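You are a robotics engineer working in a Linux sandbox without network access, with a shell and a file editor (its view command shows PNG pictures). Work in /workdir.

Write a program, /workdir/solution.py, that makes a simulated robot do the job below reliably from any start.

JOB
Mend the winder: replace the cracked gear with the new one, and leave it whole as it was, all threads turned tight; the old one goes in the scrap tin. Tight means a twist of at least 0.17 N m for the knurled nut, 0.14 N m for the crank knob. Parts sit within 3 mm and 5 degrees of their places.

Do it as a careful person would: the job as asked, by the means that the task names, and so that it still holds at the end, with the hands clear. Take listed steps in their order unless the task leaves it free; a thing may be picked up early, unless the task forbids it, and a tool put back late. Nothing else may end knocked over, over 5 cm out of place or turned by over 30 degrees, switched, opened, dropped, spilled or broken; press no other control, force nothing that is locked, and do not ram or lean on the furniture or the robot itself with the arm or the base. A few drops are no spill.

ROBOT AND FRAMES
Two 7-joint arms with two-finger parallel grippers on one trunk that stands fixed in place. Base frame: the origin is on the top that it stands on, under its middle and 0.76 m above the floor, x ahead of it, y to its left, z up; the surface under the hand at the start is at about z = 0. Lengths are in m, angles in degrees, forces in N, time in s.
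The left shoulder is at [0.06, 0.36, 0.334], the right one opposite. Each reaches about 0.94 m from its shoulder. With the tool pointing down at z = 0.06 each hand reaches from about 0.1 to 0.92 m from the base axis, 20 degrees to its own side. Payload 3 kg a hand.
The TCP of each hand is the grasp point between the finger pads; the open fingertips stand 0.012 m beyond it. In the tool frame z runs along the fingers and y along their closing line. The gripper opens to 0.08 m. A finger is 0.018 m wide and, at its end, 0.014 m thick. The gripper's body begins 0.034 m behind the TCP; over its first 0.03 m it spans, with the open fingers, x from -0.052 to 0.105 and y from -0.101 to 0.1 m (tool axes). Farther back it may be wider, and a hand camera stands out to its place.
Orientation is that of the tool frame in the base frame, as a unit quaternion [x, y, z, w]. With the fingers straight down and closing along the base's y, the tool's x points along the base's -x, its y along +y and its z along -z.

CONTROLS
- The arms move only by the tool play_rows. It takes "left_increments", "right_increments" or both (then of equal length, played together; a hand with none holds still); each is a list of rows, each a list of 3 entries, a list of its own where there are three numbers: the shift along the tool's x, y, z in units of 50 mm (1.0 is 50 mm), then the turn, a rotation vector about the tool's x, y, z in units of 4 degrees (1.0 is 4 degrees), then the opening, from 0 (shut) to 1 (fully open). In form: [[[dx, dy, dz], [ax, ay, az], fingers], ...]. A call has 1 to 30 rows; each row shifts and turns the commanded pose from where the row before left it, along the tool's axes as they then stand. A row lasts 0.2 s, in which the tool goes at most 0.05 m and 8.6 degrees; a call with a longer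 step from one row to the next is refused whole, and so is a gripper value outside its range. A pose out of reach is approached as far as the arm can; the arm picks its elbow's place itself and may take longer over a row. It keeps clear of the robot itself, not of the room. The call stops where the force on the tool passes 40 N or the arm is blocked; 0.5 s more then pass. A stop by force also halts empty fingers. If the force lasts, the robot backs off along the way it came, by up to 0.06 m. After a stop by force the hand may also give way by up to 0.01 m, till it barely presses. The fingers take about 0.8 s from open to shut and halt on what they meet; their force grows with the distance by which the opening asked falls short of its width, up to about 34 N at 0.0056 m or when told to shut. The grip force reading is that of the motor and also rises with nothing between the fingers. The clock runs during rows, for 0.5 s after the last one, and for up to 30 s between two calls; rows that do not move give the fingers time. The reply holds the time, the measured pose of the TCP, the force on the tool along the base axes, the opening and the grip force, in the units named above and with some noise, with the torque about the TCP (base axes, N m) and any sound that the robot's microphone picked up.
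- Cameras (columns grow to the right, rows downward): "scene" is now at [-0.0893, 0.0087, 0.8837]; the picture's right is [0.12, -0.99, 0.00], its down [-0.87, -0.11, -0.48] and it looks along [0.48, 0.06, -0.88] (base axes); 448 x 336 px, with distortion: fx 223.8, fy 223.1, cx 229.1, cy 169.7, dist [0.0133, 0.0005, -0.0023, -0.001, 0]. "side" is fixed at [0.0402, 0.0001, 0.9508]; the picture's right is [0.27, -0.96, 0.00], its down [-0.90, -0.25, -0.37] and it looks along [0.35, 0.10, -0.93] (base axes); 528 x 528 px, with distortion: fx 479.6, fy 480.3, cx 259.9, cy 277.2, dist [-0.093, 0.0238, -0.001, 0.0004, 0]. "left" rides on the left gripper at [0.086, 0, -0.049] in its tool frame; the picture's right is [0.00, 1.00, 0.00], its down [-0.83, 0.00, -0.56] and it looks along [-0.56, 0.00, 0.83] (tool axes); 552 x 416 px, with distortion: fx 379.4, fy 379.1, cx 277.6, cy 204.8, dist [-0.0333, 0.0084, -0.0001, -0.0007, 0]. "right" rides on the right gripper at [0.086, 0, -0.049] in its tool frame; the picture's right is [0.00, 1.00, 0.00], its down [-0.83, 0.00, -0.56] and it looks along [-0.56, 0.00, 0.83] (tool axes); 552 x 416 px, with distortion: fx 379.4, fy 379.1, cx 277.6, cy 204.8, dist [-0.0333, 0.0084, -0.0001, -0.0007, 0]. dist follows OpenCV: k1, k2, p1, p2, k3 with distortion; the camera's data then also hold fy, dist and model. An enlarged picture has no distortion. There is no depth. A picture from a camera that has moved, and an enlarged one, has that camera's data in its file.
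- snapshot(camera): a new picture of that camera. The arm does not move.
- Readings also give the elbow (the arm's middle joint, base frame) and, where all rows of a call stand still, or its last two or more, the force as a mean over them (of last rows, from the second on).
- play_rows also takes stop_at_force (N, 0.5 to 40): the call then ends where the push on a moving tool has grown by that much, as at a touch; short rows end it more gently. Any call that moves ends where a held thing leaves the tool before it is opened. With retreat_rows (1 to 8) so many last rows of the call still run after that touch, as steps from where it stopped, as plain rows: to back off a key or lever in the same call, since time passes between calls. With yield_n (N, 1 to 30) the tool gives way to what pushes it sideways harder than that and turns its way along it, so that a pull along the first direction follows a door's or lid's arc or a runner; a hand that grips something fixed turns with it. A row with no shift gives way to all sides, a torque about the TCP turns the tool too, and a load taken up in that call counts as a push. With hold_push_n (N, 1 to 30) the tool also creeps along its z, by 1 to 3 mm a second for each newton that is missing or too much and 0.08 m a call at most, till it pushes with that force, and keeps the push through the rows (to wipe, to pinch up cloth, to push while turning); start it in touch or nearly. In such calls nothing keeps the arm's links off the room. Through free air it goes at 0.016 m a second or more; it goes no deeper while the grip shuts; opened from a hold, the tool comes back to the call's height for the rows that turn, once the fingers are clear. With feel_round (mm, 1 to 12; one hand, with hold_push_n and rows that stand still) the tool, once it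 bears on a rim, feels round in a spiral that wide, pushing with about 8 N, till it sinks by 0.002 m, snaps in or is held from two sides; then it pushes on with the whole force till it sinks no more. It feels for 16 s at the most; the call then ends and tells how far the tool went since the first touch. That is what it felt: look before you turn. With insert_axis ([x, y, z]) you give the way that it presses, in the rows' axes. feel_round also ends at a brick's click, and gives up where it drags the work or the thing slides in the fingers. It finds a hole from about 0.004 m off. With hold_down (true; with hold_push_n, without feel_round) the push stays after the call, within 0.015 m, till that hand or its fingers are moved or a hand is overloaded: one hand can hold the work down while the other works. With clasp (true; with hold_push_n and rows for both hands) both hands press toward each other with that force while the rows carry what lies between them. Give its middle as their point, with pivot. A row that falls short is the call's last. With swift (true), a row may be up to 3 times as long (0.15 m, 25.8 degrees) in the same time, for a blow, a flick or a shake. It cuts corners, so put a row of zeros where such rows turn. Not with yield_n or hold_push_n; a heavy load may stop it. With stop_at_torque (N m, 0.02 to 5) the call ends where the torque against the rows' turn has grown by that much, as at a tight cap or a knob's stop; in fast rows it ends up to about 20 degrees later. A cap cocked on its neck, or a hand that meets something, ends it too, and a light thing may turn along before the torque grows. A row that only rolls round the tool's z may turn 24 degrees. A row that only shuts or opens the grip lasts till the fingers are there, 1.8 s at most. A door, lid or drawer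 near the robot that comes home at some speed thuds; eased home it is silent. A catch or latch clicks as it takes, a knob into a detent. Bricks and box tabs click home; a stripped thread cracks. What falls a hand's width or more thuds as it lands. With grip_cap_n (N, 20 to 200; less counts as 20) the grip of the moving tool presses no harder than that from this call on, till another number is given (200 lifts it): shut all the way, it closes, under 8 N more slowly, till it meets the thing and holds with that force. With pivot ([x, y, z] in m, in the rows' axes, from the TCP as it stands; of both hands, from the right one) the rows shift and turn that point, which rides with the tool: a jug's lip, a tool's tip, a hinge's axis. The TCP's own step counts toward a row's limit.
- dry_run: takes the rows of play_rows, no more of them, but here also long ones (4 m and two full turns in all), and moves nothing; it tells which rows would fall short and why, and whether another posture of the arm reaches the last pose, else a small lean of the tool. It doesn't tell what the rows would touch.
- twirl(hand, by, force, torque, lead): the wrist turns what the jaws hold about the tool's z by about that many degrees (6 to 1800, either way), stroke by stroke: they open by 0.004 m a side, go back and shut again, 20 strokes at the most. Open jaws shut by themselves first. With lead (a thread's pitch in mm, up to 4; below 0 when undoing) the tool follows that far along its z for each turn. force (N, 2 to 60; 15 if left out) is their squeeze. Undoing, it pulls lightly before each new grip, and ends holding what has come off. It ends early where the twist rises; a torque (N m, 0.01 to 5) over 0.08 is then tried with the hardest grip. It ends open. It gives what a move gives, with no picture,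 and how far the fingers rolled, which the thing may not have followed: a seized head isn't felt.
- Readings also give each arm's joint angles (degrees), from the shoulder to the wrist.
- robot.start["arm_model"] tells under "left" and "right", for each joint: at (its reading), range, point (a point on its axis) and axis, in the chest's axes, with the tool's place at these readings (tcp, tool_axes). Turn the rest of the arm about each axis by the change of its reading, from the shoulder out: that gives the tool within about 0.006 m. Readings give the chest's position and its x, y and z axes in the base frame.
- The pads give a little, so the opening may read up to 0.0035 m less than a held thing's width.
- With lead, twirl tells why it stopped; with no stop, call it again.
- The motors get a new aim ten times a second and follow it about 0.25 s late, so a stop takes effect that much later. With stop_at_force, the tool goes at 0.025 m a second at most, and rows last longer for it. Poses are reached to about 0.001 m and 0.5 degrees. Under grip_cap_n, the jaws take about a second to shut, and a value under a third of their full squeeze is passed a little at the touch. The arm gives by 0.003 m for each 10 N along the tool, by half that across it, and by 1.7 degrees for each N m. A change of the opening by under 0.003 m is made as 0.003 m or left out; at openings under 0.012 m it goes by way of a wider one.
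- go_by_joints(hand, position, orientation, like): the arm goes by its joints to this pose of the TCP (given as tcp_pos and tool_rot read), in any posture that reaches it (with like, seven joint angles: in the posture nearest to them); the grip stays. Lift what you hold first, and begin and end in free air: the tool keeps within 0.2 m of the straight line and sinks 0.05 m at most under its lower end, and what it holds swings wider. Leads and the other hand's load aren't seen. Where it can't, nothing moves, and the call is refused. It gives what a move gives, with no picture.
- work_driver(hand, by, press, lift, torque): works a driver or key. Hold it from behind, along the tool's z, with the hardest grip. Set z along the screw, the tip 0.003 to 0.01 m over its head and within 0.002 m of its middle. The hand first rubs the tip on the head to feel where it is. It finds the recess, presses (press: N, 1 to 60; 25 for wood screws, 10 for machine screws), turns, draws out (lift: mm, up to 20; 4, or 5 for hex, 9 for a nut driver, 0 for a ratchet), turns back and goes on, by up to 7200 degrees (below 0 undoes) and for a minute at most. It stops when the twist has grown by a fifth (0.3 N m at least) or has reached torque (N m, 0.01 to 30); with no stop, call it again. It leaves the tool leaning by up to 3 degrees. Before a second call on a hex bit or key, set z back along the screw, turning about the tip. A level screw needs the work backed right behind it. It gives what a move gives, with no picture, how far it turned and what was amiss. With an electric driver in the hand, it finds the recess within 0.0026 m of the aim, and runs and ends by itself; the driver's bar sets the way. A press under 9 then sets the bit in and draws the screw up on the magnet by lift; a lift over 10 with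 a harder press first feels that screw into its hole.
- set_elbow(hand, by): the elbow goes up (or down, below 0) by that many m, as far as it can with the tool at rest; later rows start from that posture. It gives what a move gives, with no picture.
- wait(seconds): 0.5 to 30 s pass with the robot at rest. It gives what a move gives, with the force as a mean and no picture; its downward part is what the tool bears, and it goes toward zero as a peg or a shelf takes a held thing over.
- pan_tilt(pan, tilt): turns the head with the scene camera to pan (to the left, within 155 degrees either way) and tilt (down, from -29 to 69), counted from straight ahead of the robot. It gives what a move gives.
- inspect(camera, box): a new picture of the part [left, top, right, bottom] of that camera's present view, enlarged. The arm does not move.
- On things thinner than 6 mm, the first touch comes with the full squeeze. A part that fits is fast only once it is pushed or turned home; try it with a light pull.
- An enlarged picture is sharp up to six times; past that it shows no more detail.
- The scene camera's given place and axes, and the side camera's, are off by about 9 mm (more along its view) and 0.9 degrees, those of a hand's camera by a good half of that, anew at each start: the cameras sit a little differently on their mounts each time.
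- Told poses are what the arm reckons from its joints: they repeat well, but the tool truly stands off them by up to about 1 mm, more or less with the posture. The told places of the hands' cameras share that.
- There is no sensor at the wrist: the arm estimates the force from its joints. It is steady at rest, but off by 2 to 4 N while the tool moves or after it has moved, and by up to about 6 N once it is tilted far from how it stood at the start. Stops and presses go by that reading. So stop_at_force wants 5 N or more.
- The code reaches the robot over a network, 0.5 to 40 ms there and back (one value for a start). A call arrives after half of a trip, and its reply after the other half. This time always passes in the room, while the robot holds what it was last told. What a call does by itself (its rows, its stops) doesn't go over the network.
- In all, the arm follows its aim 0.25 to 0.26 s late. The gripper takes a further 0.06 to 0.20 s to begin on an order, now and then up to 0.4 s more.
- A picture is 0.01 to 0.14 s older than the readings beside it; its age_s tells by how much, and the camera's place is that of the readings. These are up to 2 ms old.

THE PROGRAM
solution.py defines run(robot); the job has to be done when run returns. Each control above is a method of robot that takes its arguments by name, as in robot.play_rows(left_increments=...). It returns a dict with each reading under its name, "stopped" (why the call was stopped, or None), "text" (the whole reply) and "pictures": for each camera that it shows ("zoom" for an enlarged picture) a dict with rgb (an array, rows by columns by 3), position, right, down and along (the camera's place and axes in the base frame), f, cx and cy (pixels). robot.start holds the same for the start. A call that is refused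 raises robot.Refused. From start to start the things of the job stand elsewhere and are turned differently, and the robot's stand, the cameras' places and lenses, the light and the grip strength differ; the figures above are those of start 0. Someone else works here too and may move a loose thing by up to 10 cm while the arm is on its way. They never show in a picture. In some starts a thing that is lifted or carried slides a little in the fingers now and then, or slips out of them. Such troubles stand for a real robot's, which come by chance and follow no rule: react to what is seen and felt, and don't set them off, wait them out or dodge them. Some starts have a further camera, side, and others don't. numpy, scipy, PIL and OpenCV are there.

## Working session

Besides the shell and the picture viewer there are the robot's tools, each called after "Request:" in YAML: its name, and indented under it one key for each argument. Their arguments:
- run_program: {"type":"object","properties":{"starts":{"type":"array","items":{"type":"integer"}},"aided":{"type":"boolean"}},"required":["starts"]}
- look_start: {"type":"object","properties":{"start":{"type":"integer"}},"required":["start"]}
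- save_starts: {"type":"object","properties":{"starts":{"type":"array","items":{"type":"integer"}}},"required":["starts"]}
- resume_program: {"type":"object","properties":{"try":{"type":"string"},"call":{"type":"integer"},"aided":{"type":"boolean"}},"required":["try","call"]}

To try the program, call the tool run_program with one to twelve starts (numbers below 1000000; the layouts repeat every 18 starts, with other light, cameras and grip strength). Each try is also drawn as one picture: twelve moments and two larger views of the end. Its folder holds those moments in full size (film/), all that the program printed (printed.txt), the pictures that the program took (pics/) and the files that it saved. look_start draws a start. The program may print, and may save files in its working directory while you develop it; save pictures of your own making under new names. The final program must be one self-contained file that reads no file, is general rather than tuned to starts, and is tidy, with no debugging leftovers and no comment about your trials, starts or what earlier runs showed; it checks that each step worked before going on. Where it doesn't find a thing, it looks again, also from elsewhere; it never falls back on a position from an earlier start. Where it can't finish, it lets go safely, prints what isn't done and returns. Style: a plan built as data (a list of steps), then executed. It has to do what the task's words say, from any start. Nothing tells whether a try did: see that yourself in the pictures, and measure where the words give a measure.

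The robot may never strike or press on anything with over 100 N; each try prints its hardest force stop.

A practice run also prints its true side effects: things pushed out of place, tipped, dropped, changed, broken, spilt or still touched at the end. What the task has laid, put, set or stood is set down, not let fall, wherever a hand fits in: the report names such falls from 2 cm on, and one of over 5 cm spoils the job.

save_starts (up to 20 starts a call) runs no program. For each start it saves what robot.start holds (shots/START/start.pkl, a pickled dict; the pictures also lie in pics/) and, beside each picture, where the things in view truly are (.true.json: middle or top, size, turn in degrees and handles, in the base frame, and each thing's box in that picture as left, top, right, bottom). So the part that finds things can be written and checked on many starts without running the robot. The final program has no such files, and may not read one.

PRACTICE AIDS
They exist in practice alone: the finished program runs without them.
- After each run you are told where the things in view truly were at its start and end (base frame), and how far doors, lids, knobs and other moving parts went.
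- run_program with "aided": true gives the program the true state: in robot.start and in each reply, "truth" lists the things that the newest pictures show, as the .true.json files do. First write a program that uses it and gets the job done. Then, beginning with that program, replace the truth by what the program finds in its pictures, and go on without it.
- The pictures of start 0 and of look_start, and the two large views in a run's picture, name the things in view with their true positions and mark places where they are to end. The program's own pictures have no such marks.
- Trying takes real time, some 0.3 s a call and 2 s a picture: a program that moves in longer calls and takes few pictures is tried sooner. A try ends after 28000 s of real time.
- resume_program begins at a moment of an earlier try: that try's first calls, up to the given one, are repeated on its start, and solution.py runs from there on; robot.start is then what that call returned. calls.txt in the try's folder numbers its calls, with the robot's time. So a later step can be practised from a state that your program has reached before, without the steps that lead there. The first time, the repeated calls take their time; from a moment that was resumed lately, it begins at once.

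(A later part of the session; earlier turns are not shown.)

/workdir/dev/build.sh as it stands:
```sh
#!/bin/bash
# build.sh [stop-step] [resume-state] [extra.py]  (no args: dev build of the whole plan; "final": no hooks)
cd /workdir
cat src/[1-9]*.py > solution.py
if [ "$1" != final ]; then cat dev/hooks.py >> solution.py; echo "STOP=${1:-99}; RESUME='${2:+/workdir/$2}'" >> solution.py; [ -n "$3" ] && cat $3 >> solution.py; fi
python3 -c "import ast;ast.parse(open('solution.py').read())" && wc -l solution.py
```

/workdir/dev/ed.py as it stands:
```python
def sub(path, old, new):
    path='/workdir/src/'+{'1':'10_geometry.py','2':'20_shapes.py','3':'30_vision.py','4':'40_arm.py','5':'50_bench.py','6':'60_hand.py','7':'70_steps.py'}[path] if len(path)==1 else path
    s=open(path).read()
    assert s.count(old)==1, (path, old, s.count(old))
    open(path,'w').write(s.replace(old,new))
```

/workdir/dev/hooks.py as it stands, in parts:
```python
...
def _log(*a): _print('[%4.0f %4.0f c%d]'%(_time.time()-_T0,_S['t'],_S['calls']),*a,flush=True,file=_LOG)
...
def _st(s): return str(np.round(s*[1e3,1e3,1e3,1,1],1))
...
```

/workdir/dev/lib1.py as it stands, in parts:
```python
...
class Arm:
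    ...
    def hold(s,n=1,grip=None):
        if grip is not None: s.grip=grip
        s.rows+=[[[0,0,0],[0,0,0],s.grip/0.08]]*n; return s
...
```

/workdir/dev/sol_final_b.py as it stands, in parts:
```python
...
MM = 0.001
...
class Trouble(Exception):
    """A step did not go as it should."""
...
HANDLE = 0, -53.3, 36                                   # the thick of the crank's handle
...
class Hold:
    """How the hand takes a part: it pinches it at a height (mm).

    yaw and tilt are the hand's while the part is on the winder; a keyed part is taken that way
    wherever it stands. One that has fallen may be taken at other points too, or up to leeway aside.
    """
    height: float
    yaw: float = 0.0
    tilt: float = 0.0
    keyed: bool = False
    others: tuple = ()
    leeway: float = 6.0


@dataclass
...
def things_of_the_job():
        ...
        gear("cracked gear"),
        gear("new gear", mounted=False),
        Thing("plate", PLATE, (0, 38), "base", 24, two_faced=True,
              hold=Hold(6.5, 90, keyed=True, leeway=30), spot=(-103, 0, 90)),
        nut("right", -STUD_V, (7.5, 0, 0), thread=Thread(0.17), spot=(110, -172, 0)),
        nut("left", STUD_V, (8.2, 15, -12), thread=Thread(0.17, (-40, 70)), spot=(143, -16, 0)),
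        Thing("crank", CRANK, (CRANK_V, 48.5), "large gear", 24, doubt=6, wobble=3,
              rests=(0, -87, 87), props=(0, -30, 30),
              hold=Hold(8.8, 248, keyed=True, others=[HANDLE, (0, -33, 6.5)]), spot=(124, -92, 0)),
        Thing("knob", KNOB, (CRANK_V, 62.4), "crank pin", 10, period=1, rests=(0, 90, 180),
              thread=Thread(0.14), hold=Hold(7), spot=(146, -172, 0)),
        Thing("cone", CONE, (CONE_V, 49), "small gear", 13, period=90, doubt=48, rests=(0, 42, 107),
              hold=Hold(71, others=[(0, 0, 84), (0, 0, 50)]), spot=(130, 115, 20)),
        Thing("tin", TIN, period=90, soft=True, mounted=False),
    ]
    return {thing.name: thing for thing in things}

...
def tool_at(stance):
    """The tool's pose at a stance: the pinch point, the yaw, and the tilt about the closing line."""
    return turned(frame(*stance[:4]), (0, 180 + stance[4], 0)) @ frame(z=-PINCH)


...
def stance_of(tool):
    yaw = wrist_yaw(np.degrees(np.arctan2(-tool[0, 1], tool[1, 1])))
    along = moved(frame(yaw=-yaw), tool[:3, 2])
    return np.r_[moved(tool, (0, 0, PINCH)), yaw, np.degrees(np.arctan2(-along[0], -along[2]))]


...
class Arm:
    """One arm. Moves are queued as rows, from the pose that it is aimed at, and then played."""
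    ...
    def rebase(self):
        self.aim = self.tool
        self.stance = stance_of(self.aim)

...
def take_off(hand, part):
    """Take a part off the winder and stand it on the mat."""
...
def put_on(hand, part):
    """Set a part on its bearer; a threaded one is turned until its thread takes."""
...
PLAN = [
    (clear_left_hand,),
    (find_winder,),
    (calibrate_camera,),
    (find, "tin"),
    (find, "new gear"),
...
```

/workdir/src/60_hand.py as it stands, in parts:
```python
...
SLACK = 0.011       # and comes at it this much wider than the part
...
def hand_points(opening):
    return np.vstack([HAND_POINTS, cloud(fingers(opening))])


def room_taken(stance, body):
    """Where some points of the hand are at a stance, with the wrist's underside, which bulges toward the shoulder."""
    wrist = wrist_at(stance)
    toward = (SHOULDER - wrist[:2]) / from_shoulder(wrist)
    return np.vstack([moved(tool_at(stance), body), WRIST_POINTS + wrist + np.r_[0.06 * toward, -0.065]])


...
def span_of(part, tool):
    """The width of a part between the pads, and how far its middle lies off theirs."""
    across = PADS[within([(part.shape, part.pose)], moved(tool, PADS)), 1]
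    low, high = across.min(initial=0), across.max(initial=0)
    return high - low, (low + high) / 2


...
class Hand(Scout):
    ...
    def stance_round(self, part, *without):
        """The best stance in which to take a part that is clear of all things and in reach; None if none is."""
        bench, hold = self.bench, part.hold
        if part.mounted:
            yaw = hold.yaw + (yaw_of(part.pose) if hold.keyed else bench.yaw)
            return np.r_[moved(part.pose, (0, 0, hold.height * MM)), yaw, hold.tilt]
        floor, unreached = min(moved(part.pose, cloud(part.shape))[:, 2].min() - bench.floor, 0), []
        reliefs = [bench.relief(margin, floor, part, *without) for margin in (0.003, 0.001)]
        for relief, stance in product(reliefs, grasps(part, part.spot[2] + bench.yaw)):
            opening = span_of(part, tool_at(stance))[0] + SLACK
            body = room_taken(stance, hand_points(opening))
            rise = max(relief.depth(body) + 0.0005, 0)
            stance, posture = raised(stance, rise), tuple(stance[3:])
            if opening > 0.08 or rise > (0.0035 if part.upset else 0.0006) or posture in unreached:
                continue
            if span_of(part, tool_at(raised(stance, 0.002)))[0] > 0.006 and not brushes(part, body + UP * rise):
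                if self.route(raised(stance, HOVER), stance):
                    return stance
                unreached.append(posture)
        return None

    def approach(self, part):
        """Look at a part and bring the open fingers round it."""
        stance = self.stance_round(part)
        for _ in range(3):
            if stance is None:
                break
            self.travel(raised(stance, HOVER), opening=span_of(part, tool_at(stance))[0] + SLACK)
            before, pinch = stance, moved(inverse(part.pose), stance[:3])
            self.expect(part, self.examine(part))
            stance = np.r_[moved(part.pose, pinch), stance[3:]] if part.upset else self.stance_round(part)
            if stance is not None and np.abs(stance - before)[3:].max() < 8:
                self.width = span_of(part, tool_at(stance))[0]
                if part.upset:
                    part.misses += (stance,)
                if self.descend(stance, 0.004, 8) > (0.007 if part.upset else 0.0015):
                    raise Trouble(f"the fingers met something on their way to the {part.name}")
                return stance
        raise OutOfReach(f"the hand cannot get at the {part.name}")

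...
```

View /tmp/m.png

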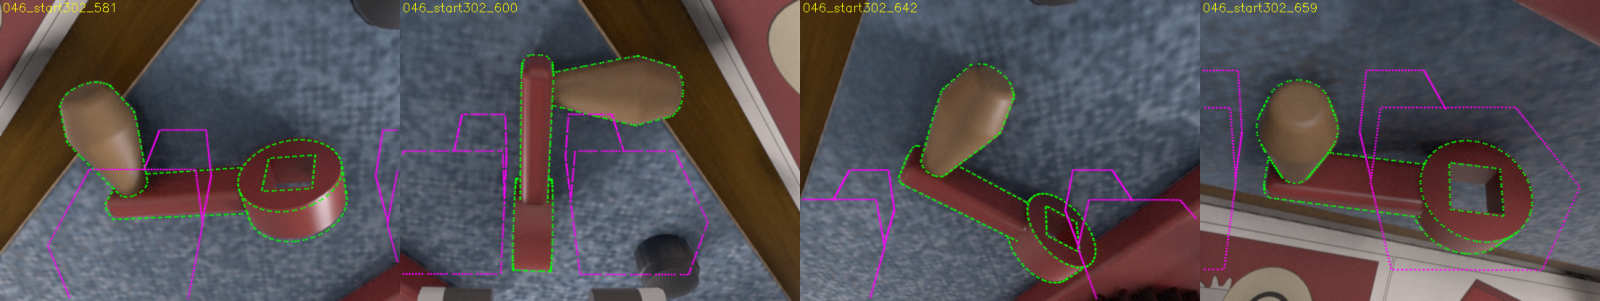

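```bash
cd /workdir && cat > /tmp/fix.py <<'EOF'
exec(open('dev/ed.py').read())
sub('2', '''    wherever it stands. One that has fallen may be taken at other points too, or up to leeway aside.
''', '''    wherever it stands. One that has fallen may be taken at other points too, or up to leeway aside,
    wherever it is no wider than widest between the pads.
''')
sub('2', '''    leeway: float = 6.0
''', '''    leeway: float = 6.0
    widest: float = 69.0
''')
sub('2', '''others=[HANDLE, (0, -33, 6.5)]), spot''', '''others=[HANDLE, (0, -33, 6.5)], widest=34), spot''')
sub('6', '''            opening = span_of(part, tool_at(stance))[0] + SLACK
            body = room_taken(stance, hand_points(opening))
''', '''            width = span_of(part, tool_at(stance))[0]
            body = room_taken(stance, hand_points(width + SLACK))
''')
sub('6', '''if opening > 0.08 or rise >''', '''if width > hold.widest * MM or rise >''')
EOF
python3 /tmp/fix.py; cat > dev/x3.py <<'EOF'

# ---- dev only: let go of the crank on purpose, to practise the recovery
_DROP=dict(done=set(),rng=None)
_play2=Arm.play
def _pd(self,free=True,**o):
    hand=_S.get('hand'); D=_DROP
    if D['rng'] is None: D['rng']=np.random.default_rng(_S['seed'])
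    who=_sys._getframe(1).f_code.co_name; want={8:'lift',9:'travel',10:'travel'}.get(_S.get('step'))
    if hand and hand.held and hand.held.name=='crank' and self is hand.arm and who==want and len(self.rows)>4 and _S['step'] not in D['done']:
        D['done'].add(_S['step'])
        rows=self.rows; k=len(rows) if who=='lift' else int(D['rng'].integers(1,len(rows)-2)); w=float(min((hand.width+0.004)/0.08,1))
        rows=rows[:k]+[[r[0],r[1],w] for r in (rows[k:k+3] or [[[0,0,0],[0,0,0]]]*3)]
        for i in range(0,len(rows),30): self.reply=self.robot.play_rows(right_increments=rows[i:i+30])
        _log('DROPPED',hand.held.name,'row',k,'of',len(self.rows),'at',_st(stance_of(self.tool)))
        self.rows=[]; self.rebase(); raise Trouble('dropped on purpose')
    return _play2(self,free,**o)
Arm.play=_pd
def off_again(hand,p): take_off(hand,p)
def on_again(hand,p): put_on(hand,p)
PLAN[8:]=[(put_on,'crank'),(off_again,'crank'),(on_again,'crank'),(withdraw,)]
EOF
dev/build.sh 99 "" dev/x3.py; awk 'length>120' src/*.py
```

```text
2174 solution.py
```

Request:
run_program:
  starts: [2,4,7,14,17,0]
  aided: true

```text
start 2: the program ran to its end; ended at 637 s after 297 calls; force stops 0; side effects: none; picture: runs/047_start2/film.png
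truly, at the start (base frame, m): large gear middle [0.355, 0.08, 0.047], turned -90.0 degrees; new gear middle [0.295, -0.12, 0.018], turned -90.0 degrees; bridge plate middle [0.355, 0.13, 0.051], turned -90.0 degrees; crank middle [0.355, 0.055, 0.081], turned -90.0 degrees; winding cone middle [0.355, 0.194, 0.105], turned -90.0 degrees; knurled nut middle [0.355, 0.262, 0.062], turned -90.0 degrees; knurled nut middle [0.355, -0.002, 0.062], turned -90.0 degrees; crank knob middle [0.355, 0.08, 0.08], turned -90.0 degrees; cracked gear middle [0.355, 0.151, 0.034], turned -90.0 degrees; scrap tin top [0.445, -0.145, 0.012], turned -90.0 degrees; adapter plug middle [0.827, -0.225, 0.279], turned -90.0 degrees; string loop middle [0.848, -0.067, 0.439]; adapter cord middle [0.829, -0.221, 0.23]; wide cable plug middle [0.777, -0.208, 0.124], turned -90.0 degrees; clip jaw middle [0.838, 0.063, 0.346], turned to 1.9 degrees (shut -18.0, open 28.0); adapter switch middle [0.821, -0.202, 0.16], slid to -0.0 (shut 0.0, open 0.002)
truly, at the end (base frame, m): large gear middle [0.355, 0.08, 0.047], turned -88.0 degrees; new gear middle [0.295, -0.12, 0.018], turned -90.0 degrees; bridge plate middle [0.355, 0.13, 0.051], turned -90.0 degrees; crank middle [0.357, 0.055, 0.08], turned -86.0 degrees; winding cone middle [0.485, 0.245, 0.056], turned -70.0 degrees; knurled nut middle [0.355, 0.262, 0.062], turned -90.0 degrees; knurled nut middle [0.355, -0.002, 0.062], turned -90.0 degrees; crank knob middle [0.501, -0.043, 0.018], turned -96.0 degrees; cracked gear middle [0.355, 0.151, 0.034], turned -91.0 degrees; scrap tin top [0.445, -0.145, 0.012], turned -90.0 degrees; winder base middle [0.355, 0.13, 0.068], turned -90.0 degrees; work board middle [0.375,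 0.13, 0.004], turned -90.0 degrees; winder leaflet middle [0.653, 0.072, 0.133], turned -91.0 degrees; scrap tin middle [0.445, -0.145, 0.019], turned -90.0 degrees; bottle cap middle [0.659, 0.505, 0.185], turned -78.0 degrees; handwritten list middle [0.394, 0.627, 0.0], its own corners [[0.267, 0.642, 0.0], [0.338, 0.512, 0.0], [0.522, 0.613, 0.0], [0.451, 0.742, 0.0]], 100% lying open
truly, parts that move: clip jaw turns from -18 (shut) to 28 (open) degrees: 1.9 at the start, 1.9 to 1.9 on the way, 1.9 at the end; adapter switch slides from 0 (shut) to 2 (open) mm: -0 at the start, -0 to -0 on the way, -0 at the end
put on crank: dropped on purpose
off again crank: dropped on purpose
on again crank: dropped on purpose
the winder is mended

start 4: the program ran to its end; ended at 773 s after 357 calls; force stops 0; side effects: none; picture: runs/047_start4/film.png
truly, at the start (base frame, m): large gear middle [0.305, 0.13, 0.047], turned -90.0 degrees; new gear middle [0.245, -0.07, 0.018], turned -90.0 degrees; bridge plate middle [0.305, 0.18, 0.051], turned -90.0 degrees; crank middle [0.305, 0.105, 0.081], turned -90.0 degrees; winding cone middle [0.305, 0.244, 0.105], turned -90.0 degrees; knurled nut middle [0.305, 0.312, 0.062], turned -90.0 degrees; knurled nut middle [0.305, 0.048, 0.062], turned -90.0 degrees; crank knob middle [0.305, 0.13, 0.08], turned -90.0 degrees; cracked gear middle [0.305, 0.201, 0.034], turned -90.0 degrees; scrap tin top [0.395, -0.095, 0.012], turned -90.0 degrees; bottle cap middle [0.609, 0.555, 0.185], turned -78.0 degrees; water bottle middle [0.609, 0.555, 0.094], turned -78.0 degrees; butterfly ornament middle [0.795, 0.403, 0.295], turned -90.0 degrees; crumpled tissue middle [0.568, 0.471, 0.008],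 its own corners [[0.56, 0.495, 0.0], [0.55, 0.459, 0.0], [0.575, 0.451, 0.0], [0.591, 0.487, 0.0]], 56% lying open; tub lid middle [0.7, 0.63, 0.115], turned -86.0 degrees; clip jaw middle [0.788, 0.113, 0.346], turned to 1.9 degrees (shut -18.0, open 28.0)
truly, at the end (base frame, m): large gear middle [0.305, 0.13, 0.047], turned -89.0 degrees; small gear middle [0.305, 0.244, 0.047], turned -90.0 degrees; new gear middle [0.245, -0.07, 0.018], turned -90.0 degrees; bridge plate middle [0.305, 0.18, 0.051], turned -90.0 degrees; crank middle [0.306, 0.105, 0.08], turned -87.0 degrees; winding cone middle [0.435, 0.295, 0.056], turned -70.0 degrees; knurled nut middle [0.305, 0.312, 0.062], turned -90.0 degrees; knurled nut middle [0.305, 0.048, 0.062], turned -90.0 degrees; crank knob middle [0.451, 0.007, 0.018], turned -96.0 degrees; cracked gear middle [0.305, 0.201, 0.034], turned -90.0 degrees; scrap tin top [0.395, -0.095, 0.012], turned -90.0 degrees; winder base middle [0.305, 0.18, 0.068], turned -90.0 degrees; work board middle [0.325, 0.18, 0.004], turned -90.0 degrees; bottle cap middle [0.609, 0.555, 0.185], turned -78.0 degrees; winder leaflet middle [0.607, 0.151, 0.133], turned -91.0 degrees; scrap tin middle [0.395, -0.095, 0.019], turned -90.0 degrees
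truly, parts that move: clip jaw turns from -18 (shut) to 28 (open) degrees: 1.9 at the start, 1.9 to 1.9 on the way, 1.9 at the end
put on crank: dropped on purpose
off again crank: dropped on purpose
on again crank: dropped on purpose
the winder is mended

start 7: the program ran to its end; ended at 1758 s after 3123 calls; force stops 2, the hardest at 40 N; side effects: none; picture: runs/047_start7/film.png
truly, at the start (base frame, m): large gear middle [0.305, 0.08, 0.047], turned -90.0 degrees; new gear middle [0.168, -0.124, 0.018], turned 7.0 degrees; bridge plate middle [0.305, 0.13, 0.051], turned -90.0 degrees; crank middle [0.305, 0.055, 0.081], turned -90.0 degrees; winding cone middle [0.305, 0.194, 0.105], turned -90.0 degrees; knurled nut middle [0.305, 0.262, 0.062], turned -90.0 degrees; knurled nut middle [0.305, -0.002, 0.062], turned -90.0 degrees; crank knob middle [0.305, 0.08, 0.08], turned -90.0 degrees; cracked gear middle [0.305, 0.151, 0.034], turned -90.0 degrees; scrap tin top [0.395, -0.145, 0.012], turned -90.0 degrees; bottle cap middle [0.609, 0.505, 0.185], turned -78.0 degrees; string loop middle [0.798, -0.067, 0.439]; adapter plug middle [0.777, -0.225, 0.279], turned -90.0 degrees; butterfly ornament middle [0.795, 0.353, 0.295], turned -90.0 degrees; adapter cord middle [0.779, -0.221, 0.23]; clip jaw middle [0.788, 0.063, 0.346], turned to 1.9 degrees (shut -18.0, open 28.0)
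truly, at the end (base frame, m): large gear middle [0.304, 0.08, 0.047], turned -89.0 degrees; small gear middle [0.305, 0.194, 0.047], turned -90.0 degrees; new gear middle [0.168, -0.124, 0.018], turned 7.0 degrees; bridge plate middle [0.305, 0.13, 0.051], turned -90.0 degrees; crank middle [0.241, -0.086, 0.022], turned 115.0 degrees; winding cone middle [0.435, 0.246, 0.056], turned -70.0 degrees; knurled nut middle [0.305, 0.262, 0.062], turned -90.0 degrees; knurled nut middle [0.305, -0.002, 0.062], turned -90.0 degrees; crank knob middle [0.279, -0.078, 0.018], turned 66.0 degrees; cracked gear middle [0.305, 0.151, 0.034], turned -90.0 degrees; scrap tin top [0.395, -0.145, 0.012], turned -90.0 degrees; scrap tin middle [0.395, -0.145, 0.019], turned -90.0 degrees; winder base middle [0.305, 0.13, 0.068], turned -90.0 degrees; wrist strap middle [0.226, -0.28, 0.002]; work board middle [0.325, 0.13, 0.004], turned -90.0 degrees; charging cable plug middle [0.275, -0.298, 0.003], turned -54.0 degrees
truly, parts that move: clip jaw turns from -18 (shut) to 28 (open) degrees: 1.9 at the start, 1.9 to 1.9 on the way, 1.9 at the end; adapter switch slides from 0 (shut) to 2 (open) mm: -0 at the start, -0 to -0 on the way, -0 at the end
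put on crank: dropped on purpose
off again crank: dropped on purpose
off again crank: stopped in row 8 (right hand): the held thing left the tool; the commanded pose is now the measured one
off again crank: the fingers met something on their way to the crank
off again crank: the fingers met something on their way to the crank
off again crank: the fingers met something on their way to the crank
on again crank: the fingers met something on their way to the crank
on again crank: the fingers met something on their way to the crank
on again crank: the fingers met something on their way to the crank
on again crank: the fingers met something on their way to the crank
on again crank: the fingers met something on their way to the crank
on again crank: dropped on purpose
on again crank: the crank is nowhere to be seen
on again crank: the arm fell short
on again crank: there is no room for the crank
on again crank: there is no room for the crank
not done: on again crank, withdraw

start 14: the program ran to its end; ended at 785 s after 439 calls; force stops 0; side effects: none; picture: runs/047_start14/film.png
truly, at the start (base frame, m): large gear middle [0.355, 0.03, 0.047], turned -90.0 degrees; new gear middle [0.217, -0.156, 0.018], turned 2.0 degrees; bridge plate middle [0.355, 0.08, 0.051], turned -90.0 degrees; crank middle [0.355, 0.005, 0.081], turned -90.0 degrees; winding cone middle [0.355, 0.144, 0.105], turned -90.0 degrees; knurled nut middle [0.355, 0.212, 0.062], turned -90.0 degrees; knurled nut middle [0.355, -0.052, 0.062], turned -90.0 degrees; crank knob middle [0.355, 0.03, 0.08], turned -90.0 degrees; cracked gear middle [0.355, 0.101, 0.034], turned -90.0 degrees; scrap tin top [0.445, -0.195, 0.012], turned -90.0 degrees; adapter plug middle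 [0.827, -0.275, 0.279], turned -90.0 degrees; aerial cable end middle [0.831, 0.117, 0.363]; adapter cord middle [0.829, -0.271, 0.23]; wide cable plug middle [0.777, -0.258, 0.124], turned -90.0 degrees; string loop middle [0.848, -0.117, 0.439]; adapter switch middle [0.821, -0.252, 0.16], slid to -0.0 (shut 0.0, open 0.002)
truly, at the end (base frame, m): large gear middle [0.355, 0.03, 0.047], turned -88.0 degrees; small gear middle [0.355, 0.144, 0.047], turned -90.0 degrees; new gear middle [0.217, -0.156, 0.018], turned 2.0 degrees; bridge plate middle [0.355, 0.08, 0.051], turned -90.0 degrees; crank middle [0.357, 0.005, 0.08], turned -86.0 degrees; winding cone middle [0.486, 0.195, 0.056], turned -70.0 degrees; knurled nut middle [0.355, 0.212, 0.062], turned -90.0 degrees; knurled nut middle [0.355, -0.052, 0.062], turned -90.0 degrees; crank knob middle [0.5, -0.085, 0.018], turned -98.0 degrees; cracked gear middle [0.355, 0.101, 0.034], turned -90.0 degrees; scrap tin top [0.445, -0.195, 0.012], turned -90.0 degrees; winder base middle [0.355, 0.08, 0.068], turned -90.0 degrees; work board middle [0.375, 0.08, 0.004], turned -90.0 degrees; winder leaflet middle [0.655, 0.048, 0.133], turned -90.0 degrees; scrap tin middle [0.445, -0.195, 0.019], turned -90.0 degrees; bottle cap middle [0.659, 0.455, 0.185], turned -78.0 degrees
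truly, parts that move: adapter switch slides from 0 (shut) to 2 (open) mm: -0 at the start, -0 to -0 on the way, -0 at the end; clip jaw turns from -18 (shut) to 28 (open) degrees: 1.9 at the start, 1.9 to 1.9 on the way, 1.9 at the end
put on crank: dropped on purpose
off again crank: dropped on purpose
on again crank: dropped on purpose
on again crank: the fingers did not shut on the crank
the winder is mended

start 17: the program ran to its end; ended at 1047 s after 485 calls; force stops 0; side effects: none; picture: runs/047_start17/film.png
truly, at the start (base frame, m): large gear middle [0.355, -0.02, 0.047], turned -90.0 degrees; new gear middle [0.295, -0.22, 0.018], turned -90.0 degrees; bridge plate middle [0.355, 0.03, 0.051], turned -90.0 degrees; crank middle [0.355, -0.045, 0.081], turned -90.0 degrees; winding cone middle [0.355, 0.094, 0.105], turned -90.0 degrees; knurled nut middle [0.355, 0.162, 0.062], turned -90.0 degrees; knurled nut middle [0.355, -0.102, 0.062], turned -90.0 degrees; crank knob middle [0.355, -0.02, 0.08], turned -90.0 degrees; cracked gear middle [0.355, 0.051, 0.034], turned -90.0 degrees; scrap tin top [0.445, -0.245, 0.012], turned -90.0 degrees; adapter plug middle [0.827, -0.325, 0.279], turned -90.0 degrees; aerial cable end middle [0.831, 0.067, 0.363]; adapter cord middle [0.829, -0.321, 0.23]; bottle cap middle [0.659, 0.405, 0.185], turned -78.0 degrees; butterfly ornament middle [0.845, 0.253, 0.295], turned -90.0 degrees; wide cable plug middle [0.777, -0.308, 0.124], turned -90.0 degrees
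truly, at the end (base frame, m): large gear middle [0.354, -0.02, 0.047], turned -88.0 degrees; small gear middle [0.355, 0.094, 0.047], turned -90.0 degrees; new gear middle [0.295, -0.22, 0.018], turned -90.0 degrees; bridge plate middle [0.355, 0.03, 0.051], turned -90.0 degrees; crank middle [0.356, -0.045, 0.08], turned -87.0 degrees; winding cone middle [0.484, 0.145, 0.056], turned -70.0 degrees; knurled nut middle [0.355, 0.162, 0.062], turned -90.0 degrees; knurled nut middle [0.355, -0.102, 0.062], turned -90.0 degrees; crank knob middle [0.5, -0.142, 0.018], turned -96.0 degrees; cracked gear middle [0.355, 0.051, 0.034], turned -90.0 degrees; scrap tin top [0.445, -0.246, 0.012], turned -90.0 degrees; winder base middle [0.355, 0.03, 0.068], turned -90.0 degrees; work board middle [0.375, 0.03, 0.004], turned -90.0 degrees; threaded needle middle [0.248, -0.164, 0.009], turned -8.0 degrees; sewing thread middle [0.201, -0.159, 0.002]; scrap tin middle [0.445, -0.246, 0.019], turned -90.0 degrees
truly, parts that move: adapter switch slides from 0 (shut) to 2 (open) mm: -0 at the start, -0 to -0 on the way, -0 at the end
put on crank: dropped on purpose
off again crank: dropped on purpose
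on again crank: the hand cannot get at the crank
on again crank: dropped on purpose
on again crank: the crank is not to be seen where it should be
the winder is mended

start 0: the program ran to its end; ended at 648 s after 304 calls; force stops 0; side effects: none; picture: runs/047_start0/film.png
truly, at the start (base frame, m): large gear middle [0.355, 0.13, 0.047], turned -90.0 degrees; new gear middle [0.295, -0.07, 0.018], turned -90.0 degrees; bridge plate middle [0.355, 0.18, 0.051], turned -90.0 degrees; crank middle [0.355, 0.105, 0.081], turned -90.0 degrees; winding cone middle [0.355, 0.244, 0.105], turned -90.0 degrees; knurled nut middle [0.355, 0.312, 0.062], turned -90.0 degrees; knurled nut middle [0.355, 0.048, 0.062], turned -90.0 degrees; crank knob middle [0.355, 0.13, 0.08], turned -90.0 degrees; cracked gear middle [0.355, 0.201, 0.034], turned -90.0 degrees; scrap tin top [0.445, -0.095, 0.012], turned -90.0 degrees; clip jaw middle [0.838, 0.113, 0.346], turned to 1.9 degrees (shut -18.0, open 28.0); steel clip middle [0.847, 0.123, 0.338], turned -92.0 degrees; bottle cap middle [0.659, 0.555, 0.185], turned -78.0 degrees; winder leaflet middle [0.659, 0.078, 0.133], turned -90.0 degrees; phone charger middle [0.81, -0.154, 0.126], turned -90.0 degrees; aerial cable end middle [0.831, 0.217, 0.363]
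truly, at the end (base frame, m): large gear middle [0.355, 0.13, 0.047], turned -89.0 degrees; small gear middle [0.355, 0.244, 0.047], turned -90.0 degrees; new gear middle [0.295, -0.07, 0.018], turned -90.0 degrees; bridge plate middle [0.355, 0.18, 0.051], turned -90.0 degrees; crank middle [0.356, 0.105, 0.08], turned -87.0 degrees; winding cone middle [0.485, 0.295, 0.056], turned -70.0 degrees; knurled nut middle [0.355, 0.312, 0.062], turned -90.0 degrees; knurled nut middle [0.355, 0.048, 0.062], turned -90.0 degrees; crank knob middle [0.502, 0.008, 0.018], turned -95.0 degrees; cracked gear middle [0.355, 0.201, 0.034], turned -90.0 degrees; scrap tin top [0.445, -0.095, 0.012], turned -90.0 degrees; winder base middle [0.355, 0.18, 0.068], turned -90.0 degrees; work board middle [0.375, 0.18, 0.004], turned -90.0 degrees; scrap tin middle [0.445, -0.095, 0.019], turned -90.0 degrees; winder leaflet middle [0.659, 0.078, 0.133], turned -90.0 degrees; bottle cap middle [0.659, 0.555, 0.185], turned -78.0 degrees
truly, parts that move: clip jaw turns from -18 (shut) to 28 (open) degrees: 1.9 at the start, 1.9 to 1.9 on the way, 1.9 at the end
put on crank: dropped on purpose
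off again crank: dropped on purpose
on again crank: dropped on purpose
the winder is mended
```

```bash
cd /workdir; ls; ls dev; ls runs | tail -20; cat dev/build.sh
```

```text
dev
pics
runs
shots
solution.py
src
start0
v
build.sh
cs.sh
dims.py
drop.py
e1.py
e10.py
e11.py
e12.py
e2.py
e3.py
e4.py
e5.py
e6.py
e7.py
e8.py
e9.py
ed.py
final_off.py
fk.py
geo.py
hooks.py
lg.sh
lib0.py
lib1.py
mkstate.py
mo_stat.py
mont.py
mount0.npy
mount8.npy
off.py
r1.py
r10.py
r11.py
r12.py
r13.py
r14.py
r15.py
r16.py
r17.py
r18.py
r2.py
r3.py
r4.py
r5.py
r6.py
r7.py
r8.py
r9.py
sl.sh
sol_032.py
sol_040.py
sol_final_a.py
sol_final_b.py
src_v0
src_v1
src_v2
src_v3
src_v4
src_v5
src_v6
src_v7
src_v8
src_v9
st
sup.py
t1.py
t2.py
t3.py
t4.py
t5.py
t6.py
t7.py
t8.py
t9.py
vis.py
x1.py
x2.py
x3.py
045_start230
045_start241
046_start300
046_start301
046_start302
046_start303
046_start304
046_start305
046_start306
046_start307
046_start308
046_start309
046_start310
046_start313
047_start0
047_start14
047_start17
047_start2
047_start4
047_start7
#!/bin/bash
# build.sh [stop-step] [resume-state] [extra.py]  (no args: dev build of the whole plan; "final": no hooks)
cd /workdir
cat src/[1-9]*.py > solution.py
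if [ "$1" != final ]; then cat dev/hooks.py >> solution.py; echo "STOP=${1:-99}; RESUME='${2:+/workdir/$2}'" >> solution.py; [ -n "$3" ] && cat $3 >> solution.py; fi
python3 -c "import ast;ast.parse(open('solution.py').read())" && wc -l solution.py
```

```bash
cd /workdir; dev/build.sh final; diff solution.py dev/sol_final_b.py; ls runs/047_start7; wc runs/047_start7/log.txt; cat runs/047_start7/printed.txt | tail -30
```

```text
2015 solution.py
325,326c325
<     wherever it stands. One that has fallen may be taken at other points too, or up to leeway aside,
<     wherever it is no wider than widest between the pads.
---
>     wherever it stands. One that has fallen may be taken at other points too, or up to leeway aside.
334d332
<     widest: float = 69.0
396c394
<               hold=Hold(8.8, 248, keyed=True, others=[HANDLE, (0, -33, 6.5)], widest=34), spot=(124, -92, 0)),
---
>               hold=Hold(8.8, 248, keyed=True, others=[HANDLE, (0, -33, 6.5)]), spot=(124, -92, 0)),
1266,1271c1264,1265
<     """The hand's tilt that brings a held part most nearly upright, and the lean that is left.
< 
<     No tilt rights a part that is held by its faces: that one is to lie flat on its side.
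<     """
<     up = in_hand[:3, 0] * -np.sign(in_hand[2, 0]) if abs(in_hand[1, 2]) > 0.7 else in_hand[:3, 2]
<     tilt = np.clip(np.degrees(np.arctan2(up[0], -up[2])), *TILTS)
---
>     """The hand's tilt that brings a held part most nearly upright, and the lean that is left."""
>     tilt = np.clip(np.degrees(np.arctan2(in_hand[0, 2], -in_hand[2, 2])), *TILTS)
1349,1350c1343,1344
<             width = span_of(part, tool_at(stance))[0]
<             body = room_taken(stance, hand_points(width + SLACK))
---
>             opening = span_of(part, tool_at(stance))[0] + SLACK
>             body = room_taken(stance, hand_points(opening))
1353c1347
<             if width > hold.widest * MM or rise > (0.0035 if part.upset else 0.0006) or posture in unreached:
---
>             if opening > 0.08 or rise > (0.0035 if part.upset else 0.0006) or posture in unreached:
001_cal.jpg
001_cal.pkl
002_cal.jpg
002_cal.pkl
003_cal.jpg
003_cal.pkl
004_cal.jpg
004_cal.pkl
005_cal.jpg
005_cal.pkl
006_cal.jpg
006_cal.pkl
007_cal.jpg
007_cal.pkl
008_cal.jpg
008_cal.pkl
009_cal.jpg
009_cal.pkl
010_scan_tin.jpg
010_scan_tin.pkl
011_tin.jpg
011_tin.pkl
012_scan_new_gear.jpg
012_scan_new_gear.pkl
013_new_gear.jpg
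013_new_gear.pkl
014_cone.jpg
014_cone.pkl
015_hand_cone.jpg
015_hand_cone.pkl
016_hand_cone.jpg
016_hand_cone.pkl
017_cone.jpg
017_cone.pkl
018_knob.jpg
018_knob.pkl
019_hand_knob.jpg
019_hand_knob.pkl
020_hand_knob.jpg
020_hand_knob.pkl
021_knob.jpg
021_knob.pkl
022_crank.jpg
022_crank.pkl
023_hand_crank.jpg
023_hand_crank.pkl
024_hand_crank.jpg
024_hand_crank.pkl
025_crank.jpg
025_crank.pkl
026_large_gear.jpg
026_large_gear.pkl
027_crank.jpg
027_crank.pkl
028_hand_crank.jpg
028_hand_crank.pkl
029_out0_crank.jpg
029_out0_crank.pkl
029_out1_crank.jpg
029_out1_crank.pkl
029_out2_crank.jpg
029_out2_crank.pkl
030_crank.jpg
030_crank.pkl
031_hand_crank.jpg
031_hand_crank.pkl
032_hand_crank.jpg
032_hand_crank.pkl
033_out0_crank.jpg
033_out0_crank.pkl
033_out1_crank.jpg
033_out1_crank.pkl
033_out2_crank.jpg
033_out2_crank.pkl
034_large_gear.jpg
034_large_gear.pkl
035_crank.jpg
035_crank.pkl
036_hand_crank.jpg
036_hand_crank.pkl
037_hand_crank.jpg
037_hand_crank.pkl
038_crank.jpg
038_crank.pkl
039_crank.jpg
039_crank.pkl
040_hand_crank.jpg
040_hand_crank.pkl
041_out0_crank.jpg
041_out0_crank.pkl
041_out1_crank.jpg
041_out1_crank.pkl
041_out2_crank.jpg
041_out2_crank.pkl
042_scan_crank.jpg
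042_scan_crank.pkl
043_out0_crank.jpg
043_out0_crank.pkl
043_out1_crank.jpg
043_out1_crank.pkl
043_out2_crank.jpg
043_out2_crank.pkl
044_crank.jpg
044_crank.pkl
045_hand_crank.jpg
045_hand_crank.pkl
046_out0_crank.jpg
046_out0_crank.pkl
046_out1_crank.jpg
046_out1_crank.pkl
046_out2_crank.jpg
046_out2_crank.pkl
047_crank.jpg
047_crank.pkl
048_hand_crank.jpg
048_hand_crank.pkl
049_hand_crank.jpg
049_hand_crank.pkl
050_out0_crank.jpg
050_out0_crank.pkl
050_out1_crank.jpg
050_out1_crank.pkl
050_out2_crank.jpg
050_out2_crank.pkl
051_crank.jpg
051_crank.pkl
052_out0_crank.jpg
052_out0_crank.pkl
052_out1_crank.jpg
052_out1_crank.pkl
052_out2_crank.jpg
052_out2_crank.pkl
053_crank.jpg
053_crank.pkl
054_out0_crank.jpg
054_out0_crank.pkl
054_out1_crank.jpg
054_out1_crank.pkl
054_out2_crank.jpg
054_out2_crank.pkl
055_crank.jpg
055_crank.pkl
056_out0_crank.jpg
056_out0_crank.pkl
056_out1_crank.jpg
056_out1_crank.pkl
056_out2_crank.jpg
056_out2_crank.pkl
057_out0_crank.jpg
057_out0_crank.pkl
057_out1_crank.jpg
057_out1_crank.pkl
057_out2_crank.jpg
057_out2_crank.pkl
058_crank.jpg
058_crank.pkl
059_hand_crank.jpg
059_hand_crank.pkl
060_hand_crank.jpg
060_hand_crank.pkl
061_out0_crank.jpg
061_out0_crank.pkl
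061_out1_crank.jpg
061_out1_crank.pkl
061_out2_crank.jpg
061_out2_crank.pkl
062_crank.jpg
062_crank.pkl
063_hand_crank.jpg
063_hand_crank.pkl
064_hand_crank.jpg
064_hand_crank.pkl
065_out0_crank.jpg
065_out0_crank.pkl
065_out1_crank.jpg
065_out1_crank.pkl
065_out2_crank.jpg
065_out2_crank.pkl
066_large_gear.jpg
066_large_gear.pkl
067_crank.jpg
067_crank.pkl
068_large_gear.jpg
068_large_gear.pkl
069_crank.jpg
069_crank.pkl
070_large_gear.jpg
070_large_gear.pkl
071_crank.jpg
071_crank.pkl
072_large_gear.jpg
072_large_gear.pkl
073_crank.jpg
073_crank.pkl
074_large_gear.jpg
074_large_gear.pkl
075_crank.jpg
075_crank.pkl
076_large_gear.jpg
076_large_gear.pkl
077_crank.jpg
077_crank.pkl
078_hand_crank.jpg
078_hand_crank.pkl
079_out0_crank.jpg
079_out0_crank.pkl
079_out1_crank.jpg
079_out1_crank.pkl
079_out2_crank.jpg
079_out2_crank.pkl
080_scan_crank.jpg
080_scan_crank.pkl
081_out0_crank.jpg
081_out0_crank.pkl
082_out0_crank.jpg
082_out0_crank.pkl
082_out1_crank.jpg
082_out1_crank.pkl
083_out0_crank.jpg
083_out0_crank.pkl
083_out1_crank.jpg
083_out1_crank.pkl
083_out2_crank.jpg
083_out2_crank.pkl
084_scan_crank.jpg
084_scan_crank.pkl
085_out0_crank.jpg
085_out0_crank.pkl
086_out0_crank.jpg
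086_out0_crank.pkl
086_out1_crank.jpg
086_out1_crank.pkl
087_scan_crank.jpg
087_scan_crank.pkl
088_scan_crank.jpg
088_scan_crank.pkl
089_scan_crank.jpg
089_scan_crank.pkl
090_scan_crank.jpg
090_scan_crank.pkl
091_out0_crank.jpg
091_out0_crank.pkl
091_out1_crank.jpg
091_out1_crank.pkl
091_out2_crank.jpg
091_out2_crank.pkl
092_scan_crank.jpg
092_scan_crank.pkl
093_scan_crank.jpg
093_scan_crank.pkl
094_out0_crank.jpg
094_out0_crank.pkl
094_out1_crank.jpg
094_out1_crank.pkl
094_out2_crank.jpg
094_out2_crank.pkl
095_out0_crank.jpg
095_out0_crank.pkl
095_out1_crank.jpg
095_out1_crank.pkl
095_out2_crank.jpg
095_out2_crank.pkl
096_crank.jpg
096_crank.pkl
097_hand_crank.jpg
097_hand_crank.pkl
calls.txt
film
film.png
log.txt
pics
printed.txt
solution.py
state_00.pkl
state_01.pkl
state_02.pkl
state_03.pkl
state_04.pkl
state_05.pkl
state_06.pkl
state_07.pkl
state_08.pkl
state_09.pkl
state_10.pkl
  2923 112560 532910 runs/047_start7/log.txt
put on crank: dropped on purpose
off again crank: dropped on purpose
off again crank: stopped in row 8 (right hand): the held thing left the tool; the commanded pose is now the measured one
off again crank: the fingers met something on their way to the crank
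off again crank: the fingers met something on their way to the crank
off again crank: the fingers met something on their way to the crank
on again crank: the fingers met something on their way to the crank
on again crank: the fingers met something on their way to the crank
on again crank: the fingers met something on their way to the crank
on again crank: the fingers met something on their way to the crank
on again crank: the fingers met something on their way to the crank
on again crank: dropped on purpose
on again crank: the crank is nowhere to be seen
on again crank: the arm fell short
on again crank: there is no room for the crank
on again crank: there is no room for the crank
not done: on again crank, withdraw
```

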